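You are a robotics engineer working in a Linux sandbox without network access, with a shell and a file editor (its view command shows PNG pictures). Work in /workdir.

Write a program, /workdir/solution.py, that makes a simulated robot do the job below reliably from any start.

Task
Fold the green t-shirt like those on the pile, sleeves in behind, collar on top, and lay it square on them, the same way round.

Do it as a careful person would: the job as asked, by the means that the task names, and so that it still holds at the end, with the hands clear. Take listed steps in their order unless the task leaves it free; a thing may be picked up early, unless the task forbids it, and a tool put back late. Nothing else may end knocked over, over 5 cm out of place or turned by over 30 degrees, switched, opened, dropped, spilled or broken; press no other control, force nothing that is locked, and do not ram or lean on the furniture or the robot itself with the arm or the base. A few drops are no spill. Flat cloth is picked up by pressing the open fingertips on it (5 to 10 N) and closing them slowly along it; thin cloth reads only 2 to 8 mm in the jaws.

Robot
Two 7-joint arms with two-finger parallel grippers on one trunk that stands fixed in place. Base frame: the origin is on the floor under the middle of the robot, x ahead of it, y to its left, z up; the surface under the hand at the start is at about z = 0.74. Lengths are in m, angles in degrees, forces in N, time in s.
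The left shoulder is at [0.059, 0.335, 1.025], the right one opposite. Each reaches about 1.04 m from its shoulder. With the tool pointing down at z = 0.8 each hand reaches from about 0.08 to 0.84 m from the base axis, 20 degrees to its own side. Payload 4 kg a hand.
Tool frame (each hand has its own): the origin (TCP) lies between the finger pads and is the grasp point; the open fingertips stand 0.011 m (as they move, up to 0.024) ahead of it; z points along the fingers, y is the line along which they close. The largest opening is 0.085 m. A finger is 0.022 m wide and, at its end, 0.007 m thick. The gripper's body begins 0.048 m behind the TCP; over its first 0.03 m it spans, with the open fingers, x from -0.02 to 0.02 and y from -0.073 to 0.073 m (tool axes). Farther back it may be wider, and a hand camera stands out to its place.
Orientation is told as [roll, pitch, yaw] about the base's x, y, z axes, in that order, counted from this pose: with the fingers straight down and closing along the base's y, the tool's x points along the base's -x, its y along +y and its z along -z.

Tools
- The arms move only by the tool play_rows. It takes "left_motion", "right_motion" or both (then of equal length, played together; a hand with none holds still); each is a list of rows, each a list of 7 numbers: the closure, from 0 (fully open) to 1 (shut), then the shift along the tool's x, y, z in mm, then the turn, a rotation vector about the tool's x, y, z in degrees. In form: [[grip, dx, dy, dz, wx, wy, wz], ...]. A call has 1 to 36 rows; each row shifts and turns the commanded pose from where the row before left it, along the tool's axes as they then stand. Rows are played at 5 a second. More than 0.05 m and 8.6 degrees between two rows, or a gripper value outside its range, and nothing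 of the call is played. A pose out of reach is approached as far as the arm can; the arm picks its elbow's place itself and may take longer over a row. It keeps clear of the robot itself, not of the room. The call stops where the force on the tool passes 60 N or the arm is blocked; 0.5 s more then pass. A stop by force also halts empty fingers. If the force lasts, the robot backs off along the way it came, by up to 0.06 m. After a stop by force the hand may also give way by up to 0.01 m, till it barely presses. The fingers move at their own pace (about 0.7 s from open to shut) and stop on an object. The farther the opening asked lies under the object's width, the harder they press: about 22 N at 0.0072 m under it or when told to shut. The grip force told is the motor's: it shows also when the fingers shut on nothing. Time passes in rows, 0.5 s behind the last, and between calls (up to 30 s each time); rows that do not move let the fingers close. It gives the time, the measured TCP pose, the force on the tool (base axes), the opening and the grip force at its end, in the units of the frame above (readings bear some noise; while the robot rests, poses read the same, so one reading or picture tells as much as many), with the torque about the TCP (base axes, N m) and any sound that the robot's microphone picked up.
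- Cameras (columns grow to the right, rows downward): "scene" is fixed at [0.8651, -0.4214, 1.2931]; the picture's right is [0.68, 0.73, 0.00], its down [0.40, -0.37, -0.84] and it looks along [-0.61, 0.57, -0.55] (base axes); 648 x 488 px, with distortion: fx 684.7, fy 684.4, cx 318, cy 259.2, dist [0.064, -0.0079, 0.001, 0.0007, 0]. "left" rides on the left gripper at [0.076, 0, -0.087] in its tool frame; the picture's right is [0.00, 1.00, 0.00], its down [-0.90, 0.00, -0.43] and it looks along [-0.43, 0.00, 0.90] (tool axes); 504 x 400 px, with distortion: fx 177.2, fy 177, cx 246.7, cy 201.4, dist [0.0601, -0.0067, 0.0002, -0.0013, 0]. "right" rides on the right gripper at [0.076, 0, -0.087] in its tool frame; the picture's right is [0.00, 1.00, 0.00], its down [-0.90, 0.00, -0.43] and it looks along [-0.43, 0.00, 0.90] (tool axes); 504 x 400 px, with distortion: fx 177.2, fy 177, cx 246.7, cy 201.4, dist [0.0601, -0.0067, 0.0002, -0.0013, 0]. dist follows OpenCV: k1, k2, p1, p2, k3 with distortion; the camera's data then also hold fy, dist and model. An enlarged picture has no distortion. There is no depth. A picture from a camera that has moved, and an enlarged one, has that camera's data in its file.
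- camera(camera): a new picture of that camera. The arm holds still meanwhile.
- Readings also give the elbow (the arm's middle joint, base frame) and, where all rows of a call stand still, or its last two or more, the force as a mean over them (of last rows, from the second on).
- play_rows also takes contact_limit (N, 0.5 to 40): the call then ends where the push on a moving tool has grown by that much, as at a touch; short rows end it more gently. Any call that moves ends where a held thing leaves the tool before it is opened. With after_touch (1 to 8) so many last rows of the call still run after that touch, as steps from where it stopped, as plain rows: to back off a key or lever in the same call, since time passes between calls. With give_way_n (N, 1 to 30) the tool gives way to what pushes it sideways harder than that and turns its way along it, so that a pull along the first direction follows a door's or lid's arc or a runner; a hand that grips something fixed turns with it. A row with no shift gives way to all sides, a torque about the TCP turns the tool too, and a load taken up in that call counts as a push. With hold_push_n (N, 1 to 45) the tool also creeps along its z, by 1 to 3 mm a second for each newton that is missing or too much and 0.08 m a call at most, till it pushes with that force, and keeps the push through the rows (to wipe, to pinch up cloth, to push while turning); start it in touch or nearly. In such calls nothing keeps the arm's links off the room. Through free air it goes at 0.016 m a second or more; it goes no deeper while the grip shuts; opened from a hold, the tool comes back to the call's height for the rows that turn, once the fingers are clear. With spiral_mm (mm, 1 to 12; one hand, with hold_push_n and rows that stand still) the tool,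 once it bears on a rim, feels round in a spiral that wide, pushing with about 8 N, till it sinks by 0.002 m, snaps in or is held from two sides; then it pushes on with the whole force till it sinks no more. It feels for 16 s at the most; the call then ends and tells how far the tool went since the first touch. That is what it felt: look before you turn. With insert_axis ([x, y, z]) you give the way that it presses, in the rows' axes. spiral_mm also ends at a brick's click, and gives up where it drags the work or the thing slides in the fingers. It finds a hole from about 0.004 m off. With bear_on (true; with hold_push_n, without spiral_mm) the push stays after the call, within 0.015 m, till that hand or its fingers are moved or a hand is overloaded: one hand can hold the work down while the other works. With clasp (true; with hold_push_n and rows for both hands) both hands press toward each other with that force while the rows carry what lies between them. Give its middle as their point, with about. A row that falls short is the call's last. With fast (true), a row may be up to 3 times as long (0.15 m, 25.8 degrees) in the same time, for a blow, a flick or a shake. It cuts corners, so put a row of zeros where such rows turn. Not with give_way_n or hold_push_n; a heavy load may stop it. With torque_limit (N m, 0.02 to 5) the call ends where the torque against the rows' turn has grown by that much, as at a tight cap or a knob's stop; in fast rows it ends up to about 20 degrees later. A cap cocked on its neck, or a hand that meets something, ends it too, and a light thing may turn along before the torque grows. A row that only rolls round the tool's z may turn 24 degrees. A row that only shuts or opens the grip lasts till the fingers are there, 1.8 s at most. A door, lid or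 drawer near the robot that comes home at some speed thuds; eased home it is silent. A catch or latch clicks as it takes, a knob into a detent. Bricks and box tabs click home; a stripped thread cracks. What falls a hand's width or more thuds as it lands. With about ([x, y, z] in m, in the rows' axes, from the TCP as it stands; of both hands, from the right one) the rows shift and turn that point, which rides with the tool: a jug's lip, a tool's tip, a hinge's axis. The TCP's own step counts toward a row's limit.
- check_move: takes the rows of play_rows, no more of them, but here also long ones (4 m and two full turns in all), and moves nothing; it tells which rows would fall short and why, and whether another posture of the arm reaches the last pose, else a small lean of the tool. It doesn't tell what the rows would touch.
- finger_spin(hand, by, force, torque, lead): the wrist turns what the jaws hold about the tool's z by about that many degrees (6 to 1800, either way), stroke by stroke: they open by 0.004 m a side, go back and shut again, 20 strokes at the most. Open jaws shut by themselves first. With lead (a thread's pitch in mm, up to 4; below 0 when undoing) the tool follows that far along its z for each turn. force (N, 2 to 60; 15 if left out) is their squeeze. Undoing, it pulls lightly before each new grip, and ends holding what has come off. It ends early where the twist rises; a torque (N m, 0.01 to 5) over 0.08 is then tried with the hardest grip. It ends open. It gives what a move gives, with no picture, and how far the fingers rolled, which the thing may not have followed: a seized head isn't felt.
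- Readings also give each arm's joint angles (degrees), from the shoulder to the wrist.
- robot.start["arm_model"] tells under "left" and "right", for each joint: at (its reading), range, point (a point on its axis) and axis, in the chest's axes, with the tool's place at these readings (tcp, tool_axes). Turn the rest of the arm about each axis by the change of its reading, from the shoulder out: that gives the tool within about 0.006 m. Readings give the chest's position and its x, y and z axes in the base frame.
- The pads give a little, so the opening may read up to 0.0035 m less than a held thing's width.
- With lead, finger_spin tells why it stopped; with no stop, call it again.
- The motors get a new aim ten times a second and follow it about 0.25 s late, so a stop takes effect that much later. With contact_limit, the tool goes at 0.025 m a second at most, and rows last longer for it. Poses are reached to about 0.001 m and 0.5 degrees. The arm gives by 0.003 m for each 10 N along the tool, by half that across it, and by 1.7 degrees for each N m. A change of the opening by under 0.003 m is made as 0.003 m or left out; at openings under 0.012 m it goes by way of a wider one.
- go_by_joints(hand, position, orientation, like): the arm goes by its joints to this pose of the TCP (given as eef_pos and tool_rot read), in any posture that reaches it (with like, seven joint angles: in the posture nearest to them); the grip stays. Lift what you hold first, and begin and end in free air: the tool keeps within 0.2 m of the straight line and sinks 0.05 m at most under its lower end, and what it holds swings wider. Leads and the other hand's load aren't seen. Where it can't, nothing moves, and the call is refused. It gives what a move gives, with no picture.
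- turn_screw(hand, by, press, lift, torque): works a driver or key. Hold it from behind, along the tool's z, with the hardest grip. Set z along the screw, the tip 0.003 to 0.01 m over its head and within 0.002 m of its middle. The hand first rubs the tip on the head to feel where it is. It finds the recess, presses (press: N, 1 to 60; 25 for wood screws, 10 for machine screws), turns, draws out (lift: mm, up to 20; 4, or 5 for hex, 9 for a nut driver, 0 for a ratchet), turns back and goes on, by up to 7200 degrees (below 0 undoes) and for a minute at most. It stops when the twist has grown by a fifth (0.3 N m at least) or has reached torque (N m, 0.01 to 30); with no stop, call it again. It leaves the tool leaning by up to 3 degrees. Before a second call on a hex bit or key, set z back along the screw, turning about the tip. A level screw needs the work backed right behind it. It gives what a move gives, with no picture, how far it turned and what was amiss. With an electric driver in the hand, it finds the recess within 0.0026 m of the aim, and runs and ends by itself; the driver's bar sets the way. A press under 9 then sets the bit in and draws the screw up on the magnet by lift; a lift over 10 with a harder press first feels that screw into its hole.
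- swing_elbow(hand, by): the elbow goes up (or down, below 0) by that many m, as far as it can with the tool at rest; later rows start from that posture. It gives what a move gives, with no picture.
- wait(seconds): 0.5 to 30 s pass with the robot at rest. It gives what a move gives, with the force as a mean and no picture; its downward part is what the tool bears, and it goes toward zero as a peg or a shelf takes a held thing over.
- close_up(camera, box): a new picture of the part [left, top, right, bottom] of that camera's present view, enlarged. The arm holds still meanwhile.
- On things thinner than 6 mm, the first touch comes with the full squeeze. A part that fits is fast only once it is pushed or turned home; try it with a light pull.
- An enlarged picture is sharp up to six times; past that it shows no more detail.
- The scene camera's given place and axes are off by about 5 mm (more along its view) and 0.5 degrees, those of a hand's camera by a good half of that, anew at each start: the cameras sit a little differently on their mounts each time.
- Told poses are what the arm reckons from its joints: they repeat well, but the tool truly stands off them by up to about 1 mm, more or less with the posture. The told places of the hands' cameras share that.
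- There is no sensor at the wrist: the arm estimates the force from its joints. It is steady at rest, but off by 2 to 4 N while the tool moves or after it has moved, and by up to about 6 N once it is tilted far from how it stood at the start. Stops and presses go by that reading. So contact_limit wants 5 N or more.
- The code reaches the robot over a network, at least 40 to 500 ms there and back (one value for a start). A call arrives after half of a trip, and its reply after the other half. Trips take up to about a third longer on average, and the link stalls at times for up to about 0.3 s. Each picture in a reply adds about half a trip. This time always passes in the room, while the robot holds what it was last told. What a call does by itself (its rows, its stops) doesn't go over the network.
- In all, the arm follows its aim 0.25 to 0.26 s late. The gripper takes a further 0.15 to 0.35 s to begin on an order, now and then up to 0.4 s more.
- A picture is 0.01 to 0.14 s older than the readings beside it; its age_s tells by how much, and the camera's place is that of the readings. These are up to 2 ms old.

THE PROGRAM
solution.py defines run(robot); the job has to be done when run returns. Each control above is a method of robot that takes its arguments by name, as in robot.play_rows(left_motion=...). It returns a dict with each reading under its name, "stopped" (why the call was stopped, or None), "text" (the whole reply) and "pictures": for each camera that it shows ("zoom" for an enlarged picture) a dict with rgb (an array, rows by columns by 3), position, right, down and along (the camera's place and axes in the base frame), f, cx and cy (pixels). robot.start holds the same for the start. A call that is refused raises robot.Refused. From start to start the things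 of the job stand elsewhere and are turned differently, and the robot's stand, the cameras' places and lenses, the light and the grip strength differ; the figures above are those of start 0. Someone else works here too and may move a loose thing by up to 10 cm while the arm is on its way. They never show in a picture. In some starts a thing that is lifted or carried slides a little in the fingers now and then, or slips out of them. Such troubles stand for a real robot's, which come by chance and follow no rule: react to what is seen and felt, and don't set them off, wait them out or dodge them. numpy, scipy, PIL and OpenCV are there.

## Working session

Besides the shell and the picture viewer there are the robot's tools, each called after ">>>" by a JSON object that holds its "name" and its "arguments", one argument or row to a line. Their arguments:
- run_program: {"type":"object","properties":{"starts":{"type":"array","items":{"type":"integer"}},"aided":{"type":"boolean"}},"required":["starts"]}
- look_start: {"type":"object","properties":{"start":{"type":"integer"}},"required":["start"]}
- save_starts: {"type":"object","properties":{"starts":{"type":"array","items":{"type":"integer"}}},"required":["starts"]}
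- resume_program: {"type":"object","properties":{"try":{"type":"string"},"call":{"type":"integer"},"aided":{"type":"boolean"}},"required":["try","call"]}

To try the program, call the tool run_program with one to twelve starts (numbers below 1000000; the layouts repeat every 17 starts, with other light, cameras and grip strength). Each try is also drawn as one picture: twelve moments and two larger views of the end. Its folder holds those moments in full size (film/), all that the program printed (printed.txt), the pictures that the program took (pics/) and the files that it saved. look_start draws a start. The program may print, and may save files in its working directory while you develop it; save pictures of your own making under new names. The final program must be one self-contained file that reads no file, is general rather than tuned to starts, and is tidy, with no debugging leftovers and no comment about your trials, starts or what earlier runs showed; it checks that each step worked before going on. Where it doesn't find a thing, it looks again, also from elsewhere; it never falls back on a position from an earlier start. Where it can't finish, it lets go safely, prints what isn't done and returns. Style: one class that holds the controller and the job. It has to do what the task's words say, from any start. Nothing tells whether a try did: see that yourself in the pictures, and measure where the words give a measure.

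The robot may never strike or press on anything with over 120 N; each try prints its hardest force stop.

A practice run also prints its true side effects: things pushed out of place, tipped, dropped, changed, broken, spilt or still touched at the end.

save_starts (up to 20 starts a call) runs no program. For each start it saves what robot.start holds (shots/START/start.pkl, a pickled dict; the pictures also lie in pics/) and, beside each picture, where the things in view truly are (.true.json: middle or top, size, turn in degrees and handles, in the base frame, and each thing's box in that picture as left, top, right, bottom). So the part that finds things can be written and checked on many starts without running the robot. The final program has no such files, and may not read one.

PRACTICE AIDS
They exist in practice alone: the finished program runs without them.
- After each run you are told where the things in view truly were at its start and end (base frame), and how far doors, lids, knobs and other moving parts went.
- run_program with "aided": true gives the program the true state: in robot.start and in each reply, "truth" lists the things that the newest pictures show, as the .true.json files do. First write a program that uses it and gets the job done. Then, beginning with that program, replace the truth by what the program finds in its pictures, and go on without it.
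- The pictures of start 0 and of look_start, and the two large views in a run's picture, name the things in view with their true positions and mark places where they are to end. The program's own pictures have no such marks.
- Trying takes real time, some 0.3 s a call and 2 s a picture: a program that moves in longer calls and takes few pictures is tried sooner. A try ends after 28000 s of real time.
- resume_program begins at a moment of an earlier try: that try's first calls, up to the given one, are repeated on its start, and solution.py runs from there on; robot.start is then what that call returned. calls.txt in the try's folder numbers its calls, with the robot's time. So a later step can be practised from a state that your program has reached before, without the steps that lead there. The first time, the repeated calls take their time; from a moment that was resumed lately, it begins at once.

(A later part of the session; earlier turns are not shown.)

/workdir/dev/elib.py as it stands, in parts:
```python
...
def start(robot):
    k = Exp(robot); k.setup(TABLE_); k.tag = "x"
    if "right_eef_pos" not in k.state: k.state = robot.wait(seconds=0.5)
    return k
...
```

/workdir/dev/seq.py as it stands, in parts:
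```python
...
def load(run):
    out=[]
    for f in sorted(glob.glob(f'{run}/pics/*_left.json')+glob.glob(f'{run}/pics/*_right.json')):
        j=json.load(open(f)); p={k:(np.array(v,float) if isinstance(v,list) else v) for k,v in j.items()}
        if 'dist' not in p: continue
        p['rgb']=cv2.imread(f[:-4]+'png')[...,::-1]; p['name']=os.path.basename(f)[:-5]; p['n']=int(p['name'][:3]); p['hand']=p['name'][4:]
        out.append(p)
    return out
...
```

View /workdir/runs/064_start220/film.png

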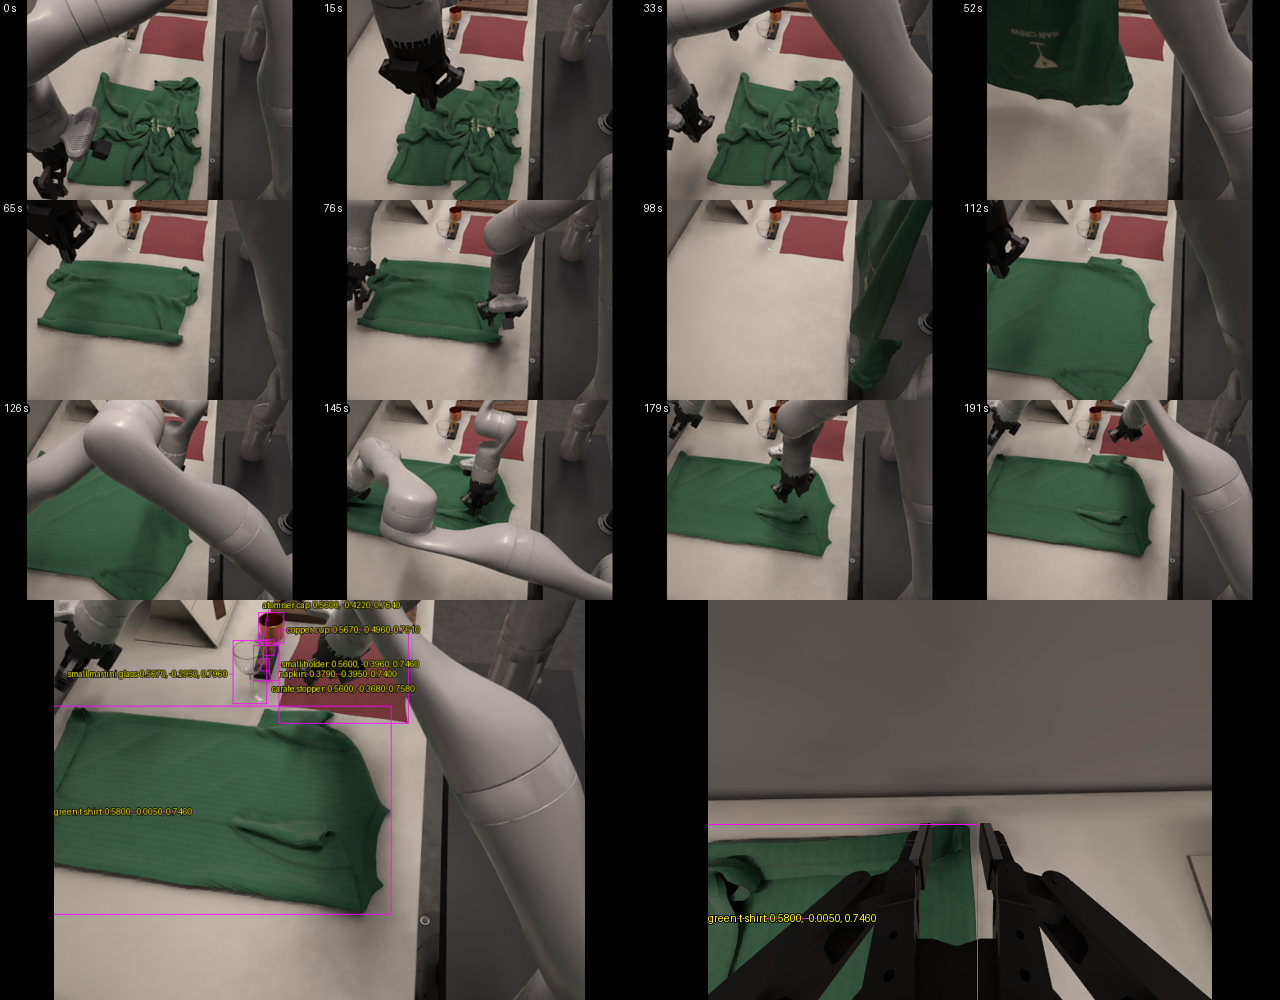

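```bash
cd /workdir; ls runs/064_start220 runs/064_start220/pics | head -60; cat runs/064_start220/printed.txt; ls dev src
```

```text
runs/064_start220:
calls.txt
film
film.png
pics
printed.txt
solution.py

runs/064_start220/pics:
000_left.json
000_left.png
000_right.json
000_right.png
000_scene.json
000_scene.png
003_left.json
003_left.png
004_right.json
004_right.png
006_left.json
006_left.png
010_left.json
010_left.png
011_right.json
011_right.png
014_left.json
014_left.png
015_right.json
015_right.png
019_left.json
019_left.png
020_right.json
020_right.png
022_left.json
022_left.png
025_left.json
025_left.png
026_right.json
026_right.png
039_left.json
039_left.png
040_right.json
040_right.png
042_left.json
042_left.png
045_left.json
045_left.png
060_left.json
060_left.png
061_right.json
061_right.png
067_left.json
067_left.png
068_right.json
068_right.png
084_left.json
084_left.png
090_left.json
090_left.png
091_right.json
Stopped: stopped in row 1 (left hand): the held thing left the tool; the commanded pose is now the measured one. Not done: folding its sides in, folding its hem up, laying it on the pile, having it square on the pile.
dev:
base.py
dry.py
e1.py
e10.py
e11.py
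e12.py
e13.py
e2.py
e20.py
e21.py
e3.py
e30.py
e31.py
e4.py
e40.py
e41.py
e5.py
e50.py
e51.py
e52.py
e53.py
e54.py
e6.py
e60.py
e61.py
e62.py
e63.py
e7.py
e8.py
e9.py
elib.py
ends.py
ex.py
expbase.py
fake.py
final.py
flap.py
fprof.py
fz.py
grips.py
half.py
hang.py
heapc.py
hemc.py
hemlib.py
kdry.py
kin.py
log.py
mk.py
mkexp.sh
mont.py
multi.py
one.py
pinches.py
pk.py
place.py
prof.py
profs.py
reg.py
res_stack.py
seq.py
skew.py
sl2.py
sleeves.pkl
sleeves.py
smooth.py
snaps.py
snapt.py
stages.py
table.py
tops.py
view.py
walls.py
walls2.py
wid.py
zoom.py
zoom2.py
zsl.py

src:
main.py
main_014.py
main_018.py
main_019.py
main_020.py
main_023.py
main_024.py
main_027.py
main_037.py
main_039.py
main_049.py
main_052.py
main_053.py
main_063.py
main_064.py
```

View /workdir/pics/f.png

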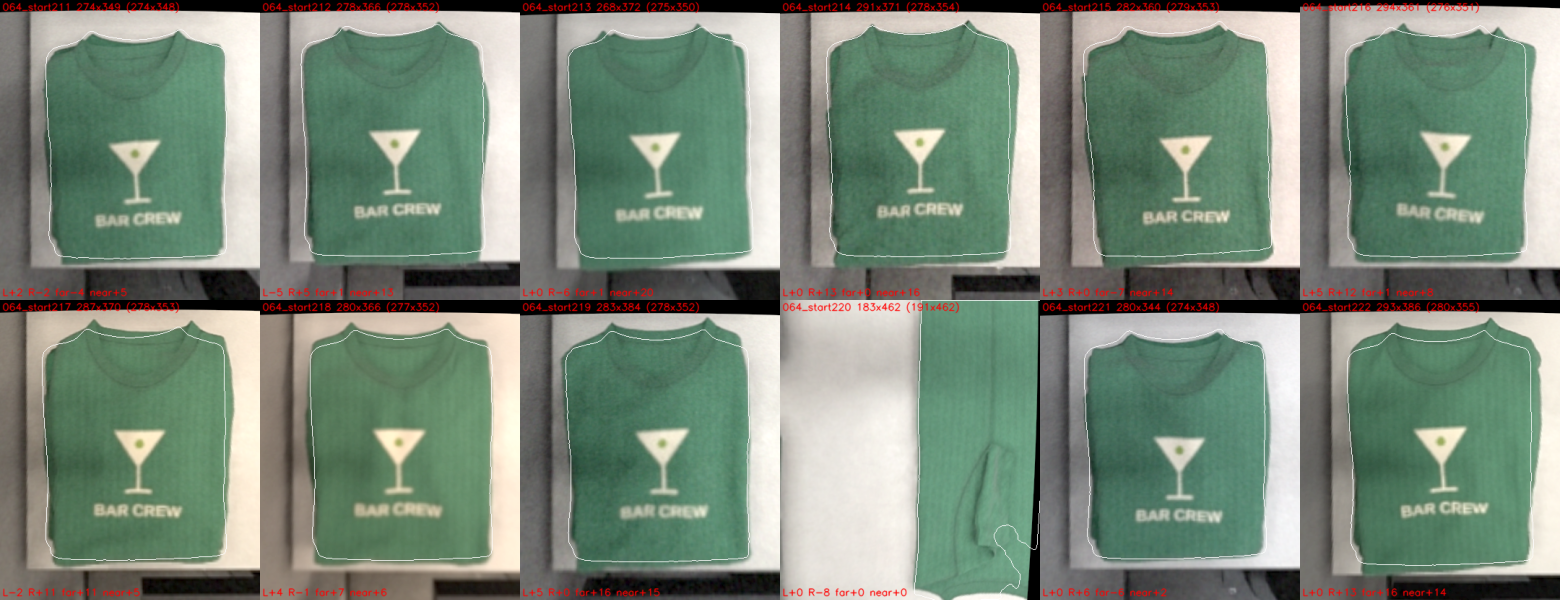

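```bash
cd /workdir; cat > solution.py <<'EOF'
def run(robot):
    print(robot.start["text"])
    for c in ("left","right","scene"): robot.camera(camera=c)
EOF
cat dev/mkexp.sh; sed -n 1,60p dev/expbase.py; cat dev/e63.py
```

```text
#!/bin/bash
# mkexp.sh RUN exp.py
cd /workdir; (cat src/main.py dev/log.py dev/expbase.py dev/elib.py; echo "TABLE_ = $(grep -h '== table' runs/$1/log.txt | tail -1 | sed 's/.*table//')"; cat dev/$2) > solution.py; python3 -c "import ast;ast.parse(open('solution.py').read())"

class Exp(Logged):
    n = 0
    def setup(self, table):
        self.wall, self.left_limit, self.right_limit, self.collar_x, *m = table; self.middle = np.array(m)
def run(robot):
    k = Logged(robot); k.state = robot.wait(seconds=0.5); k.aim = {h: k.measured(h) for h in HANDS}; k.left_limit = 1
    near = min(HANDS, key=lambda h: k.aim[h][2]); far = HANDS[near == "left"]; side = SIDE[far]
    xy = k.aim[near][:2].copy(); out, along = np.array([0, side]), np.array([1.0, 0])
    def edges(label):
        p = ShirtFolder.picture(k, far); s = k.shirt_in([p], xy); pickle.dump({"pic": p, "tip": k.measured(near)}, open("far_%s.pkl" % label, "wb"))
        e = [ShirtFolder.edge_at(k, s, xy + d * along, out) for d in (-0.06, -0.02, 0.02, 0.06, 0.2, 0.35)]
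        print(label, (1000 * np.array(e)).round())
        im = np.ascontiguousarray(np.asarray(robot.camera(camera=near)["pictures"][near]["rgb"])[..., ::-1]); k.n += 1
        cv2.putText(im, label, (5, 45), 0, 0.9, (0, 0, 255), 2); cv2.imwrite("snap%02d.png" % k.n, im)
    edges("held")
    k.move(k.shifted([near], grip=0.0), k.shifted([near], (0, 0, 0.004), 0.0), k.shifted([near], (0, 0, 0.024), 0.0, step=0.02), k.shifted([near], (0.02, 0.008 * side, 0.064), 0.0, step=0.024)); edges("64")
    for z in (104, 144, 184, 224):
        k.move(k.shifted([near], (0.02, 0.008 * side, 0.04))); edges(str(z))
```

>>> {"name": "resume_program", "arguments": {
  "try": "064_start220",
  "call": 75
}}

```text
start 220: the program ran to its end; ended at 188 s after 3 calls; force stops 0; side effects: crew shirt is still touched; picture: runs/065_start220/film.png
truly, at the start (base frame, m): green t-shirt middle [0.404, 0.101, 0.753], its own corners (two of the hem, then the upper outer ends) [[0.599, -0.124, 0.742], [0.599, 0.296, 0.741], [0.279, 0.355, 0.752], [0.294, -0.132, 0.776]], the middle of its top edge [0.267, 0.112, 0.743], 45% lying open; small martini glass middle [0.567, -0.295, 0.796], turned 90.0 degrees; folded green t-shirt middle [0.415, 0.533, 0.769], turned -89.0 degrees; folded green t-shirt middle [0.432, 0.538, 0.749], turned -92.0 degrees; carafe stopper middle [0.56, -0.368, 0.758], turned 90.0 degrees; small holder middle [0.56, -0.396, 0.746], turned -90.0 degrees; atomiser cap middle [0.56, -0.422, 0.764], turned 90.0 degrees; napkin middle [0.379, -0.395, 0.74], its own corners [[0.245, -0.259, 0.741], [0.241, -0.519, 0.742], [0.504, -0.526, 0.741], [0.508, -0.266, 0.741]], 100% lying open; laundry basket middle [0.78, 0.54, 0.777],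 turned -90.0 degrees; copper cup middle [0.567, -0.496, 0.761], turned 90.0 degrees
truly, at the end (base frame, m): green t-shirt middle [0.58, -0.005, 0.746], its own corners (two of the hem, then the upper outer ends) [[0.837, 0.035, 0.752], [0.875, -0.176, 0.753], [0.413, -0.247, 0.741], [0.365, 0.037, 0.762]], the middle of its top edge [0.28, 0.043, 0.742], 65% lying open; small martini glass middle [0.567, -0.295, 0.796], turned 90.0 degrees; napkin middle [0.379, -0.395, 0.74], its own corners [[0.245, -0.259, 0.741], [0.241, -0.519, 0.742], [0.504, -0.526, 0.741], [0.508, -0.266, 0.741]], 100% lying open; carafe stopper middle [0.56, -0.368, 0.758], turned 90.0 degrees; small holder middle [0.56, -0.396, 0.746], turned -90.0 degrees; atomiser cap middle [0.56, -0.422, 0.764], turned 90.0 degrees; copper cup middle [0.567, -0.496, 0.761], turned 90.0 degrees
time: 187.3
left_eef_pos: [0.4123, -0.2239, 0.7697]
left_tool_rot: [-0.4, 30.8, 128.7]
left_contact_force: [1.4, 2.0, 9.5]
left_moment: [0.1, 0.09, -0.23]
left_grip_width: 0.0003
left_finger_force: 0.1
left_joint angles: [45.2, 53.1, -23.7, 95.0, 85.9, 20.9, -83.0]
left_elbow: [0.2998, 0.0959, 1.2791]
right_eef_pos: [0.8771, -0.1756, 0.7685]
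right_tool_rot: [-0.4, 38.6, 178.7]
right_contact_force: [-0.8, -0.5, 5.1]
right_moment: [0.08, -0.05, 0.13]
right_grip_width: 0.0027
right_finger_force: 30.1
right_joint angles: [-5.2, 78.0, -55.2, 57.1, 96.2, 45.2, -64.4]
right_elbow: [0.468, -0.375, 1.1171]
left joints allow a turn about the tool's z of: [260.0, -240.0]
right joints allow a turn about the tool's z of: [110.0, -240.0]
chest position: [-0.0003, 0.0001, 1.0249]
chest axes: [[1.0, 0.0, 0.0003], [0.0, 1.0, -0.0001], [-0.0003, 0.0001, 1.0]]
```

>>> {"name": "resume_program", "arguments": {
  "try": "064_start220",
  "call": 76
}}

```text
start 220: the program ran to its end; ended at 189 s after 3 calls; force stops 0; side effects: crew shirt is still touched; picture: runs/066_start220/film.png
truly, at the start (base frame, m): green t-shirt middle [0.404, 0.101, 0.753], its own corners (two of the hem, then the upper outer ends) [[0.599, -0.124, 0.742], [0.599, 0.296, 0.741], [0.279, 0.355, 0.752], [0.294, -0.132, 0.776]], the middle of its top edge [0.267, 0.112, 0.743], 45% lying open; small martini glass middle [0.567, -0.295, 0.796], turned 90.0 degrees; folded green t-shirt middle [0.415, 0.533, 0.769], turned -89.0 degrees; folded green t-shirt middle [0.432, 0.538, 0.749], turned -92.0 degrees; carafe stopper middle [0.56, -0.368, 0.758], turned 90.0 degrees; small holder middle [0.56, -0.396, 0.746], turned -90.0 degrees; atomiser cap middle [0.56, -0.422, 0.764], turned 90.0 degrees; napkin middle [0.379, -0.395, 0.74], its own corners [[0.245, -0.259, 0.741], [0.241, -0.519, 0.742], [0.504, -0.526, 0.741], [0.508, -0.266, 0.741]], 100% lying open; laundry basket middle [0.78, 0.54, 0.777], turned -90.0 degrees; copper cup middle [0.567, -0.496, 0.761], turned 90.0 degrees
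truly, at the end (base frame, m): green t-shirt middle [0.58, -0.005, 0.746], its own corners (two of the hem, then the upper outer ends) [[0.837, 0.035, 0.752], [0.875, -0.176, 0.753], [0.413, -0.247, 0.741], [0.365, 0.037, 0.762]], the middle of its top edge [0.28, 0.043, 0.742], 65% lying open; small martini glass middle [0.567, -0.295, 0.796], turned 90.0 degrees; napkin middle [0.379, -0.395, 0.74], its own corners [[0.245, -0.259, 0.741], [0.241, -0.519, 0.742], [0.504, -0.526, 0.741], [0.508, -0.266, 0.741]], 100% lying open; carafe stopper middle [0.56, -0.368, 0.758], turned 90.0 degrees; small holder middle [0.56, -0.396, 0.746], turned -90.0 degrees; atomiser cap middle [0.56, -0.422, 0.764], turned 90.0 degrees; copper cup middle [0.567, -0.496, 0.761], turned 90.0 degrees
time: 188.8
left_eef_pos: [0.4114, -0.2227, 0.7931]
left_tool_rot: [0.1, 30.6, 129.0]
left_contact_force: [1.2, 0.1, 0.6]
left_moment: [0.11, 0.17, -0.01]
left_grip_width: 0.0003
left_finger_force: 0.1
left_joint angles: [42.1, 51.6, -28.7, 94.8, 80.8, 24.1, -76.5]
left_elbow: [0.3068, 0.1149, 1.2891]
right_eef_pos: [0.8771, -0.1754, 0.7691]
right_tool_rot: [-0.4, 38.7, 178.8]
right_contact_force: [-0.5, 0.8, 1.8]
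right_moment: [-0.01, 0.01, 0.0]
right_grip_width: 0.0027
right_finger_force: 30.1
right_joint angles: [-5.2, 77.9, -55.1, 57.3, 96.1, 45.1, -64.5]
right_elbow: [0.468, -0.375, 1.1181]
left joints allow a turn about the tool's z of: [250.0, -230.0]
chest position: [-0.0001, -0.0, 1.0249]
chest axes: [[1.0, 0.0, 0.0001], [0.0, 1.0, 0.0], [-0.0001, 0.0, 1.0]]
stopped in row 1 (left hand): the held thing left the tool; the commanded pose is now the measured one
```

```bash
cd /workdir; cp src/main.py solution.py; ls runs | sed 's/_start.*//' | sort | uniq -c | awk '$1>3' | tr '\n' ' '; cd dev; python3 wid.py 049 052 053 063 064
```

```text
      4 010       8 012       4 013       4 014       4 015       6 018       8 019      12 020      12 022      12 023      12 024      12 027      12 028      12 037      12 039      12 043      12 049      12 052      12 053      12 063      12 064 /workdir/runs/052_start172 IndexError('list index out of range')
          pw   rl   rr   s0   s1   s2   s3   s4   s5   s6   k0   k1   k2   k3   f4   f3   f2   f1   f0    L    R    W   pl  len  far near
mean 49  272  302  313  255  259  257  255  254  251  241  252  256  256  262  282  287  282  269  261  142  147  289  332  365  180  185
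mean 52  272  298  318  251  254  253  252  252  248  237  251  252  255  263  285  289  283  271  264  143  148  291  333  368  183  185
mean 53  272  299  309  247  250  249  249  248  246  237  244  247  250  259  280  286  277  265  257  142  145  288  331  367  177  189
mean 63  272  300  313  247  251  251  251  251  247  238  244  250  253  261  282  291  282  269  260  148  145  293  334  366  181  185
mean 64  272  299  309  238  243  243  245  247  242  234  240  246  249  258  277  281  275  264  259  140  143  283  334  366  178  187
sd         2   12   19    8    8    8    8    8    7    8    8    7    7    8   10   10    8    6    6    6    7   10    6    9    8    7
```

```bash
cd /workdir; python3 - <<'EOF'
import pickle, numpy as np
D=pickle.load(open('/tmp/wid.pkl','rb'))
N=list(D); g=lambda k:np.array([D[n][k] for n in N])
for n in sorted(N,key=lambda n:(round(D[n]['px']*2)/2,D[n]['py'])):
    d=D[n]; print(n,'px %.2f py %.2f pl %d len %d d %d far %d near %d plen %d'%(d['px']/10,d['py']/10,d['pl'],d['len'],d['len']-d['pl'],d['far'],d['near'],d['plen']))
for y in ('len','far','near','pl'):
  for ks in (['px'],['py'],['pl'],['px','pl'],['px','py','pl','plen']):
    A=np.column_stack([g(k)-g(k).mean() for k in ks]+[np.ones(len(N))]); c=np.linalg.lstsq(A,g(y),rcond=None)[0]
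    print(y,ks,c.round(2),'sd %.1f -> %.1f'%(g(y).std(),(g(y)-A@c).std()))
EOF
```

```text
049_168 px 0.42 py 0.33 pl 328 len 362 d 34 far 179 near 182 plen 347
049_155 px 0.41 py 0.33 pl 330 len 367 d 36 far 184 near 182 plen 347
053_189 px 0.41 py 0.33 pl 333 len 375 d 41 far 178 near 196 plen 354
063_202 px 0.42 py 0.33 pl 339 len 372 d 33 far 177 near 194 plen 353
063_206 px 0.41 py 0.33 pl 331 len 370 d 39 far 181 near 189 plen 347
064_219 px 0.42 py 0.34 pl 337 len 384 d 46 far 191 near 192 plen 351
053_188 px 0.42 py 0.37 pl 333 len 373 d 40 far 174 near 199 plen 349
049_158 px 0.42 py 0.38 pl 322 len 349 d 27 far 173 near 175 plen 352
063_205 px 0.42 py 0.38 pl 336 len 369 d 32 far 189 near 180 plen 347
063_209 px 0.42 py 0.38 pl 337 len 373 d 35 far 184 near 189 plen 351
049_154 px 0.42 py 0.38 pl 335 len 364 d 28 far 171 near 193 plen 351
053_192 px 0.42 py 0.38 pl 335 len 367 d 32 far 175 near 192 plen 349
049_159 px 0.42 py 0.43 pl 343 len 373 d 29 far 188 near 184 plen 347
063_210 px 0.42 py 0.43 pl 332 len 356 d 24 far 172 near 184 plen 353
049_166 px 0.42 py 0.48 pl 340 len 375 d 35 far 188 near 187 plen 348
063_200 px 0.42 py 0.48 pl 331 len 369 d 37 far 184 near 185 plen 349
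064_217 px 0.42 py 0.48 pl 335 len 371 d 36 far 185 near 185 plen 353
052_178 px 0.41 py 0.48 pl 333 len 369 d 36 far 178 near 191 plen 353
053_195 px 0.42 py 0.48 pl 335 len 369 d 34 far 182 near 187 plen 351
064_212 px 0.41 py 0.49 pl 333 len 367 d 33 far 176 near 190 plen 351
064_214 px 0.42 py 0.52 pl 336 len 371 d 34 far 177 near 193 plen 353
063_201 px 0.42 py 0.53 pl 338 len 373 d 34 far 186 near 187 plen 349
049_163 px 0.42 py 0.53 pl 318 len 364 d 45 far 168 near 195 plen 351
053_197 px 0.42 py 0.53 pl 338 len 374 d 36 far 181 near 193 plen 351
064_218 px 0.42 py 0.53 pl 333 len 366 d 32 far 182 near 183 plen 349
063_203 px 0.42 py 0.53 pl 344 len 376 d 31 far 185 near 191 plen 351
049_169 px 0.41 py 0.53 pl 331 len 358 d 27 far 180 near 178 plen 347
052_186 px 0.42 py 0.54 pl 329 len 358 d 28 far 171 near 187 plen 348
052_185 px 0.43 py 0.33 pl 333 len 368 d 35 far 180 near 188 plen 351
064_213 px 0.47 py 0.33 pl 335 len 369 d 34 far 175 near 194 plen 348
052_179 px 0.47 py 0.33 pl 329 len 359 d 30 far 182 near 177 plen 349
053_196 px 0.47 py 0.34 pl 337 len 368 d 30 far 173 near 194 plen 353
064_222 px 0.43 py 0.37 pl 346 len 386 d 40 far 193 near 193 plen 355
053_190 px 0.47 py 0.42 pl 329 len 365 d 36 far 181 near 184 plen 347
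063_207 px 0.47 py 0.43 pl 328 len 353 d 25 far 171 near 182 plen 351
049_156 px 0.47 py 0.43 pl 330 len 373 d 42 far 168 near 205 plen 352
052_173 px 0.47 py 0.43 pl 333 len 359 d 26 far 174 near 184 plen 351
053_191 px 0.45 py 0.48 pl 325 len 352 d 27 far 166 near 186 plen 344
063_208 px 0.45 py 0.48 pl 330 len 363 d 32 far 180 near 183 plen 350
052_174 px 0.46 py 0.49 pl 338 len 373 d 35 far 185 near 188 plen 351
052_184 px 0.43 py 0.53 pl 343 len 384 d 41 far 196 near 188 plen 352
049_167 px 0.43 py 0.53 pl 343 len 374 d 31 far 192 near 182 plen 353
064_211 px 0.52 py 0.33 pl 325 len 348 d 23 far 168 near 179 plen 345
052_177 px 0.52 py 0.33 pl 327 len 364 d 36 far 191 near 173 plen 347
053_198 px 0.52 py 0.43 pl 332 len 381 d 48 far 193 near 188 plen 349
064_221 px 0.52 py 0.43 pl 326 len 344 d 17 far 167 near 176 plen 347
064_215 px 0.52 py 0.43 pl 331 len 361 d 30 far 169 near 191 plen 352
063_204 px 0.52 py 0.43 pl 332 len 362 d 30 far 186 near 176 plen 353
063_199 px 0.52 py 0.53 pl 330 len 357 d 26 far 176 near 181 plen 350
064_216 px 0.52 py 0.53 pl 337 len 361 d 24 far 176 near 185 plen 351
052_182 px 0.52 py 0.53 pl 332 len 371 d 39 far 189 near 182 plen 351
049_165 px 0.52 py 0.53 pl 336 len 370 d 33 far 175 near 195 plen 348
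049_160 px 0.53 py 0.33 pl 334 len 357 d 22 far 190 near 166 plen 349
053_194 px 0.53 py 0.33 pl 320 len 344 d 23 far 168 near 175 plen 347
052_170 px 0.53 py 0.42 pl 332 len 369 d 37 far 185 near 184 plen 353
053_187 px 0.53 py 0.43 pl 328 len 363 d 34 far 179 near 184 plen 350
052_181 px 0.53 py 0.43 pl 336 len 377 d 41 far 186 near 191 plen 353
len ['px'] [ -7.3  366.99] sd 9.2 -> 8.6
len ['py'] [  1.51 366.99] sd 9.2 -> 9.2
len ['pl'] [  1.24 366.99] sd 9.2 -> 6.1
len ['px', 'pl'] [ -2.89   1.17 366.99] sd 9.2 -> 6.0
len ['px', 'py', 'pl', 'plen'] [ -2.88  -0.44   1.08   0.55 366.99] sd 9.2 -> 5.8
far ['px'] [ -1.48 180.31] sd 7.6 -> 7.5
far ['py'] [  0.54 180.31] sd 7.6 -> 7.5
far ['pl'] [  0.8  180.31] sd 7.6 -> 6.1
far ['px', 'pl'] [  1.69   0.84 180.31] sd 7.6 -> 6.0
far ['px', 'py', 'pl', 'plen'] [  1.64  -0.62   0.9   -0.24 180.31] sd 7.6 -> 6.0
near ['px'] [ -5.81 186.68] sd 6.9 -> 6.4
near ['py'] [  0.97 186.68] sd 6.9 -> 6.9
near ['pl'] [  0.44 186.68] sd 6.9 -> 6.5
near ['px', 'pl'] [ -4.58   0.33 186.68] sd 6.9 -> 6.2
near ['px', 'py', 'pl', 'plen'] [-4.5200e+00  1.8000e-01  1.9000e-01  7.9000e-01  1.8668e+02] sd 6.9 -> 5.9
pl ['px'] [ -3.77 333.47] sd 5.6 -> 5.3
pl ['py'] [  1.48 333.47] sd 5.6 -> 5.5
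pl ['pl'] [  1.   333.47] sd 5.6 -> 0.0
pl ['px', 'pl'] [  0.     1.   333.47] sd 5.6 -> 0.0
pl ['px', 'py', 'pl', 'plen'] [ -0.     0.     1.    -0.   333.47] sd 5.6 -> 0.0
```

```bash
cd /workdir; ls shots | head -30; ls shots/0 shots/0/pics start0 start0/pics; python3 - <<'EOF'
import json,glob
f=sorted(glob.glob('shots/0/pics/*scene*true.json')+glob.glob('start0/pics/*true.json'))[0]
T=json.load(open(f)); print(f)
for t in (T if isinstance(T,list) else T.get('things',T)):
    s=json.dumps(t)
    if 'shirt' in s: print(s[:900])
EOF
```

```text
0
1
10
11
12
13
14
15
16
2
3
4
5
6
7
8
9
shots/0:
pics
start.pkl

shots/0/pics:
000_left.json
000_left.png
000_left.true.json
000_right.json
000_right.png
000_right.true.json
000_scene.json
000_scene.png
000_scene.true.json

start0:
pics

start0/pics:
000_left.json
000_left.png
000_right.json
000_right.png
000_scene.json
000_scene.png
shots/0/pics/000_scene.true.json
{"name": "green t-shirt", "centre": [0.545, -0.055, 0.753], "corners": [[0.407, 0.196, 0.762], [0.409, -0.287, 0.756], [0.768, -0.266, 0.757], [0.739, 0.151, 0.766]], "top_z": 0.79, "own_corners": [[0.748, -0.272, 0.742], [0.734, 0.151, 0.741], [0.41, 0.195, 0.751], [0.444, -0.291, 0.777]], "lies_open": 0.45, "neck": [0.408, -0.049, 0.742], "box": [87, 286, 651, 525]}
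{"name": "folded green t-shirt", "centre": [0.523, 0.426, 0.769], "size": [0.286, 0.372, 0.02], "yaw": -89.0, "tilt": 0, "foot_top_z": [0.76, 0.779], "box": [430, 181, 669, 343]}
{"name": "folded green t-shirt", "centre": [0.541, 0.431, 0.749], "size": [0.286, 0.372, 0.02], "yaw": -91.0, "tilt": 0, "foot_top_z": [0.736, 0.762], "box": [435, 248, 669, 356]}
```

View /workdir/runs/064_start222/film.png

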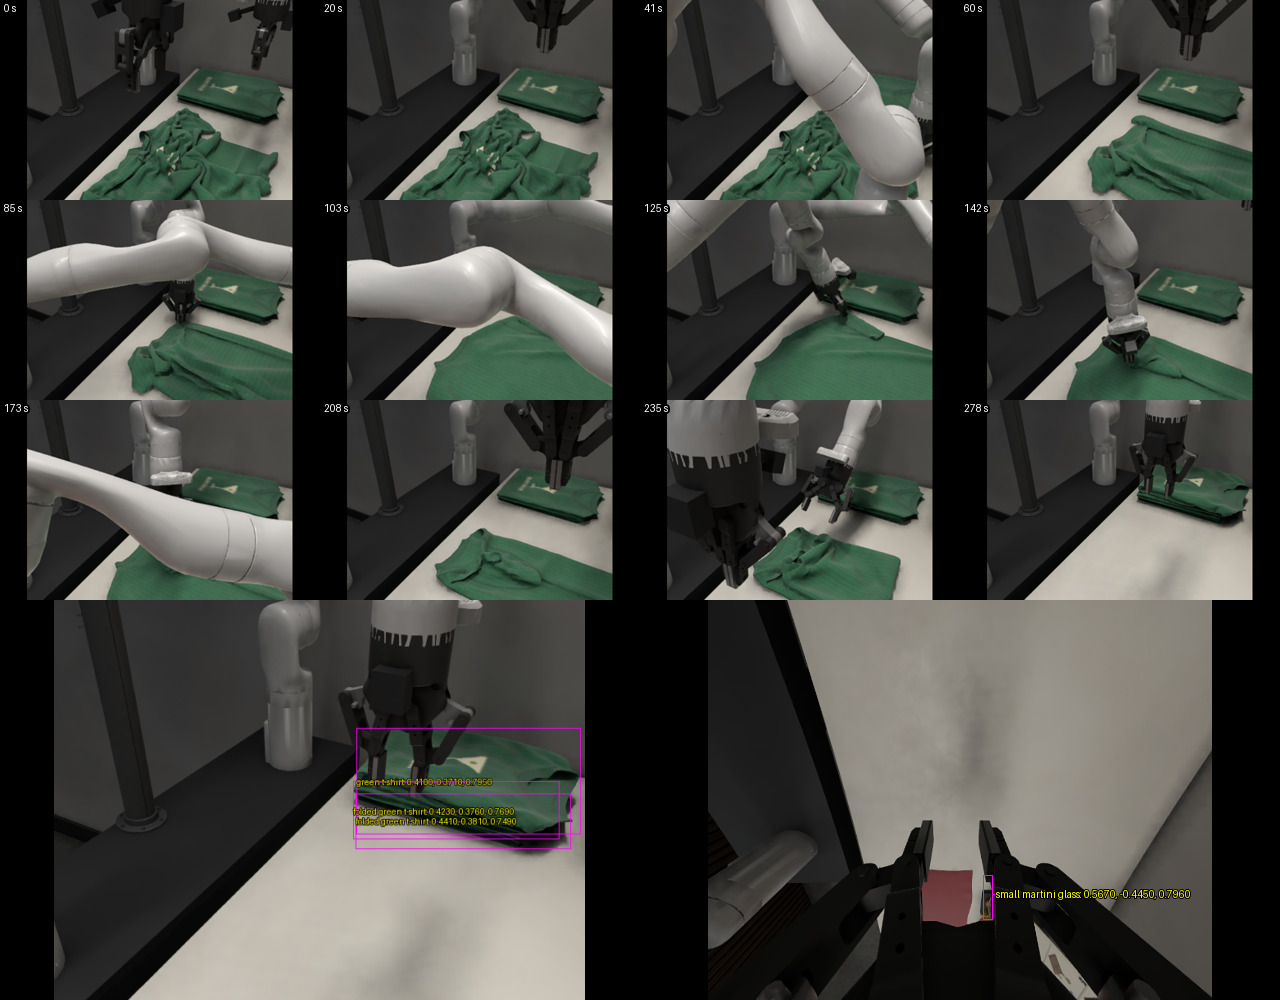

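```bash
cd /workdir; cat dev/log.py | head -70; grep -l corners runs/*/log.txt runs/*/printed.txt 2>/dev/null | sed 's/_start.*//' | sort | uniq -c; cat dev/table.py | head -40
```

```text
import pickle, time, traceback, os
T0 = time.time()
LOG = open("log.txt", "w", buffering=1)
def say(*a):
    print(*a, file=LOG)
def short(v):
    if isinstance(v, dict): return {k: short(x) for k, x in v.items()}
    if isinstance(v, (np.ndarray, list, tuple)) and np.size(v) < 12: return np.round(np.asarray(v, float), 3).tolist()
    if isinstance(v, (float, np.floating)): return round(float(v), 3)
    return v if not isinstance(v, np.ndarray) else v.shape

class Logged(ShirtFolder):
    tag = "v0"
    def move(self, *ways, **options):
        import sys
        who = sys._getframe(1).f_code.co_name
        try:
            return super().move(*ways, **options)
        finally:
            s = self.state
            say("%s t=%.1f real=%.0f" % (who, s["time"], time.time() - T0), (s["stopped"] or "")[:150], [l[:200] for l in s["text"].split("\n") if "reach" in l or "sound" in l or "clear" in l] or "")
            for h in HANDS:
                m = self.measured(h)
                say("    ", h[0].upper(), np.round(m[:3], 3), np.round(m[3:6]).astype(int), "F", s[h + "_contact_force"], "w%.4f" % s[h + "_grip_width"], np.round(s[h + "_joint angles"]).astype(int))
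            if who in ("quarter_turn", "spread") and self.holds("left") and self.holds("right"): self.snap(who)
            if who in ("stack", "lift_by_fold") and s["left_grip_width"] < 0.02:
                self.robot.camera(camera="scene")
            if who == "let_go" and self.tag in ("v5", "v6", "v7"):
                for h in [h for h in HANDS if h in ways[0]]: pickle.dump({"pic": self.robot.camera(camera=h)["pictures"][h]}, open("rel%s_%s.pkl" % (self.tag[1:], h), "wb"))
    n = 0
    def snap(self, label="", keep=False):
        self.n += 1
        r = self.robot.camera(camera="scene")
        tr = r.get("truth") or []
        t = {t["name"]: t for t in (tr["things"] if isinstance(tr, dict) else tr)}.get("green t-shirt")
        if t:
            a = self.aim["left"][:2] - self.aim["right"][:2]; a /= np.linalg.norm(a); n = np.array([a[1], -a[0]])
            c = (self.aim["left"][:2] + self.aim["right"][:2]) / 2; nk = np.array(t["neck"])
            f = lambda p, s: "f%+4d v%4d z%4d" % (1000 * (p[:2] - nk[:2]) @ n, 1000 * s * (p[:2] - nk[:2]) @ a, 1000 * (p[2] - TABLE))
            say("snap %2d %-8s" % (self.n, label), "L", f(np.array(t["own_corners"][3]), 1), "| R", f(np.array(t["own_corners"][2]), -1), "| neck f%+4d l%+4d z%4d x%4d" % (1000 * (nk[:2] - c) @ n, 1000 * (nk[:2] - c) @ a, 1000 * (nk[2] - TABLE), 1000 * nk[0]))
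        if keep:
            im = np.ascontiguousarray(np.asarray(r["pictures"]["scene"]["rgb"])[..., ::-1])
            cv2.putText(im, "%d %s" % (self.n, label), (5, 25), 0, 0.9, (0, 0, 255), 2)
            cv2.imwrite("snap%02d.png" % self.n, im)
    def picture(self, hand):
        r = self.robot.camera(camera=hand)
        p = r["pictures"][hand]; p["position"] = p["position"] - np.r_[self.turned(self.camera_error[hand], self.aim[hand][3]), 0]
        name = "%s_%s.pkl" % (self.tag, hand)
        if os.path.exists(name):
            os.rename(name, next(n for n in ("%s%s_%s.pkl" % (self.tag, c, hand) for c in "abcdefghijklmnop") if not os.path.exists(n)))
        pickle.dump({"pic": r["pictures"][hand], "truth": r.get("truth")}, open(name, "wb"))
        tr = r.get("truth") or []
        t = {t["name"]: t for t in (tr["things"] if isinstance(tr, dict) else tr)}.get("green t-shirt")
        if t and hand == "left": say("  view", self.tag, "own", t["own_corners"], "neck", t["neck"], "mid", t["centre"], "top", t["top_z"])
        return r["pictures"][hand]
    def edge_at(self, points, middle, along, aside=0.0):
        import sys
        r = super().edge_at(points, middle, along, aside)
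        f = sys._getframe(1)
        if "draw_in" in (f.f_code.co_name, f.f_back.f_code.co_name): say("  == edge %+d" % (1000 * (r - self.pile["width"] / 2)))
        return r
    def calibrate_cameras(self):
        self.tag = "c"; super().calibrate_cameras(); say("  == cameras", {h: (1000 * e).round(1).tolist() for h, e in self.camera_error.items()})
    def withdraw(self):
        say(traceback.format_exc()); self.robot.camera(camera="scene")
        super().withdraw()
    def fold_side(self, far, *a):
        self.tag = "v5" if far == "left" else "v6"
      1 runs/002
      1 runs/003
     12 runs/024
     12 runs/027
     12 runs/028
     12 runs/037
     12 runs/039
     12 runs/043
     12 runs/049
     12 runs/052
"""table.py RUN..: numbers per start from the true state"""
import sys,pickle,glob,re,ast
import numpy as np
def T(r,tag,name='green t-shirt'):
    try: d=pickle.load(open(f'{r}/{tag}_left.pkl','rb'))
    except Exception: return None
    tr=d['truth'] or []; tr=tr['things'] if isinstance(tr,dict) else tr
    return next((t for t in tr if t['name']==name),None)
for r in [r for a in sys.argv[1:] for r in sorted(glob.glob(f'/workdir/runs/{a}*'))]:
    tags=sorted(int(re.search(r'v(\d+)[a-z]?_',f).group(1)) for f in glob.glob(r+'/v*_left.pkl'))
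    log=open(r+'/log.txt').read()
    if 10 not in tags: print(r[-11:],'failed',log.strip().split('\n')[-1][:90]); continue
    n=tags[-1]; f=T(r,f'v{n}'); p=T(r,f'v{n}','folded green t-shirt'); k=T(r,f'v{n-3}')
    if not f or not p: continue
    outl=[ast.literal_eval(l.split('outline')[1].strip()) for l in log.split('\n') if '== outline' in l]
    a=np.radians(p['yaw']+90); R=np.array([[np.cos(a),np.sin(a)],[-np.sin(a),np.cos(a)]]); loc=lambda q:(R@(np.array(q[:2])-p['centre'][:2])*1000).round().astype(int)
    L=log.split('\n'); i=max(j for j,l in enumerate(L) if l.startswith('pinch')); w=[re.search(r'w(0\.\d+)',L[i+j]).group(1)[3:] for j in (1,2)]
    print(r[-11:],'pk %.3fx%.3f'%(outl[-2]['length'],outl[-2]['width']),'hemgap %3d'%(1000*(k['own_corners'][0][1]-k['own_corners'][1][1])),'hang',*[int(1000*(c[0][1]-c[1][1])) for c in [ast.literal_eval(l.split('own')[1].split('neck')[0].strip()) for l in L if 'held own' in l]],'w',*w,
      '| neck',loc(f['neck']),'hem',loc(f['own_corners'][0]),loc(f['own_corners'][1]),'corn',*[loc(c) for c in f['corners']],'top',f['top_z'],'| %.3fx%.3f'%(outl[-1]['length'],outl[-1]['width']))
```

```bash
cd /workdir; python3 - <<'EOF'
import sys,pickle,glob,re
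import numpy as np
D=pickle.load(open('/tmp/wid.pkl','rb'))
def T(r,tag,name='green t-shirt'):
    d=pickle.load(open(f'{r}/{tag}_left.pkl','rb'))
    tr=d['truth'] or []; tr=tr['things'] if isinstance(tr,dict) else tr
    return next((t for t in tr if t['name']==name),None)
out=[]
for r in sorted(glob.glob('runs/049*')+glob.glob('runs/052*')):
    key=r.split('/')[-1].replace('start','')
    if key not in D: continue
    n=max(int(re.search(r'v(\d+)[a-z]?_',f).group(1)) for f in glob.glob(r+'/v*_left.pkl'))
    f=T(r,f'v{n}'); p=T(r,f'v{n}','folded green t-shirt')
    if not f or not p: print(key,'no truth'); continue
    a=np.radians(p['yaw']+90); R=np.array([[np.cos(a),np.sin(a)],[-np.sin(a),np.cos(a)]]); loc=lambda q:(R@(np.array(q[:2])-p['centre'][:2])*1000).round().astype(int)
    C=np.array([loc(c) for c in f['corners']]); d=D[key]
    print(key,'corn',*C,'neck',loc(f['neck']),'mine len %d W %d far %d near %d'%(d['len'],d['W'],d['far'],d['near']))
    out.append([C[:,0].max(),-C[:,0].min(),loc(f['neck'])[0],np.ptp(C[:,1]),d['len'],d['W'],d['far'],d['near']])
print(np.mean(out,axis=0).round(1), np.std(out,axis=0).round(1))
EOF
```

```text
049_154 corn [-187  128] [-185 -122] [ 153 -126] [139 105] neck [158 -11] mine len 364 W 282 far 171 near 193
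049_155 corn [-171  128] [-164 -125] [ 149 -141] [159 124] neck [173 -24] mine len 367 W 301 far 184 near 182
049_156 corn [-196  127] [-183 -135] [ 138 -113] [140 130] neck [148   6] mine len 373 W 284 far 168 near 205
049_158 corn [-171  127] [-169 -132] [ 148 -120] [149 133] neck [162   0] mine len 349 W 291 far 173 near 175
049_159 corn [-172  128] [-180 -127] [ 162 -133] [152 140] neck [182 -11] mine len 373 W 294 far 188 near 184
049_160 corn [-151  125] [-147 -134] [ 173 -132] [170 127] neck [183  -8] mine len 357 W 284 far 190 near 166
049_163 corn [-187  114] [-179 -132] [ 139 -128] [142 121] neck [151   5] mine len 364 W 288 far 168 near 195
049_165 corn [-190 -130] [ 142 -156] [150 126] [-185  130] neck [163 -22] mine len 370 W 298 far 175 near 195
049_166 corn [-184  125] [-183 -122] [ 162 -129] [165 134] neck [177  -2] mine len 375 W 284 far 188 near 187
049_167 corn [-169  123] [-171 -130] [ 160 -157] [156 139] neck [181 -15] mine len 374 W 301 far 192 near 182
049_168 corn [-178  126] [-177 -129] [ 158 -124] [156 135] neck [168   0] mine len 362 W 276 far 179 near 182
049_169 corn [-172 -127] [ 137 -159] [155 124] [-173  127] neck [169 -12] mine len 358 W 290 far 180 near 178
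052_170 corn [-180 -143] [ 143 -157] [156 121] [-167  137] neck [165 -26] mine len 369 W 298 far 185 near 184
052_173 corn [-176  125] [-174 -126] [ 146 -140] [150 128] neck [161  -7] mine len 359 W 285 far 174 near 184
052_174 corn [-177  131] [-177 -132] [ 155 -147] [149 150] neck [171   2] mine len 373 W 300 far 185 near 188
052_177 corn [-166  132] [-170 -128] [ 164 -140] [168 141] neck [179   6] mine len 364 W 292 far 191 near 173
052_178 corn [-181  116] [-184 -124] [ 151 -137] [147 132] neck [166  -1] mine len 369 W 281 far 178 near 191
052_179 corn [-172  125] [-166 -117] [ 153 -142] [160 122] neck [169  -9] mine len 359 W 288 far 182 near 177
052_181 corn [-180  125] [-174 -128] [ 161 -133] [151 131] neck [169  -3] mine len 377 W 288 far 186 near 191
052_182 corn [-178  121] [-176 -118] [ 159 -152] [155 123] neck [180 -17] mine len 371 W 295 far 189 near 182
052_184 no truth
052_185 corn [-177 -129] [ 151 -143] [154 114] [-168  129] neck [165 -23] mine len 368 W 291 far 180 near 188
052_186 corn [-183  132] [-180 -121] [ 143 -138] [141 135] neck [162 -11] mine len 358 W 278 far 171 near 187
[155.6 178.  168.3 272.5 366.5 289.9 181.1 185.4] [ 8.   8.9  9.4 12.3  7.1  7.1  7.4  8.2]
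```

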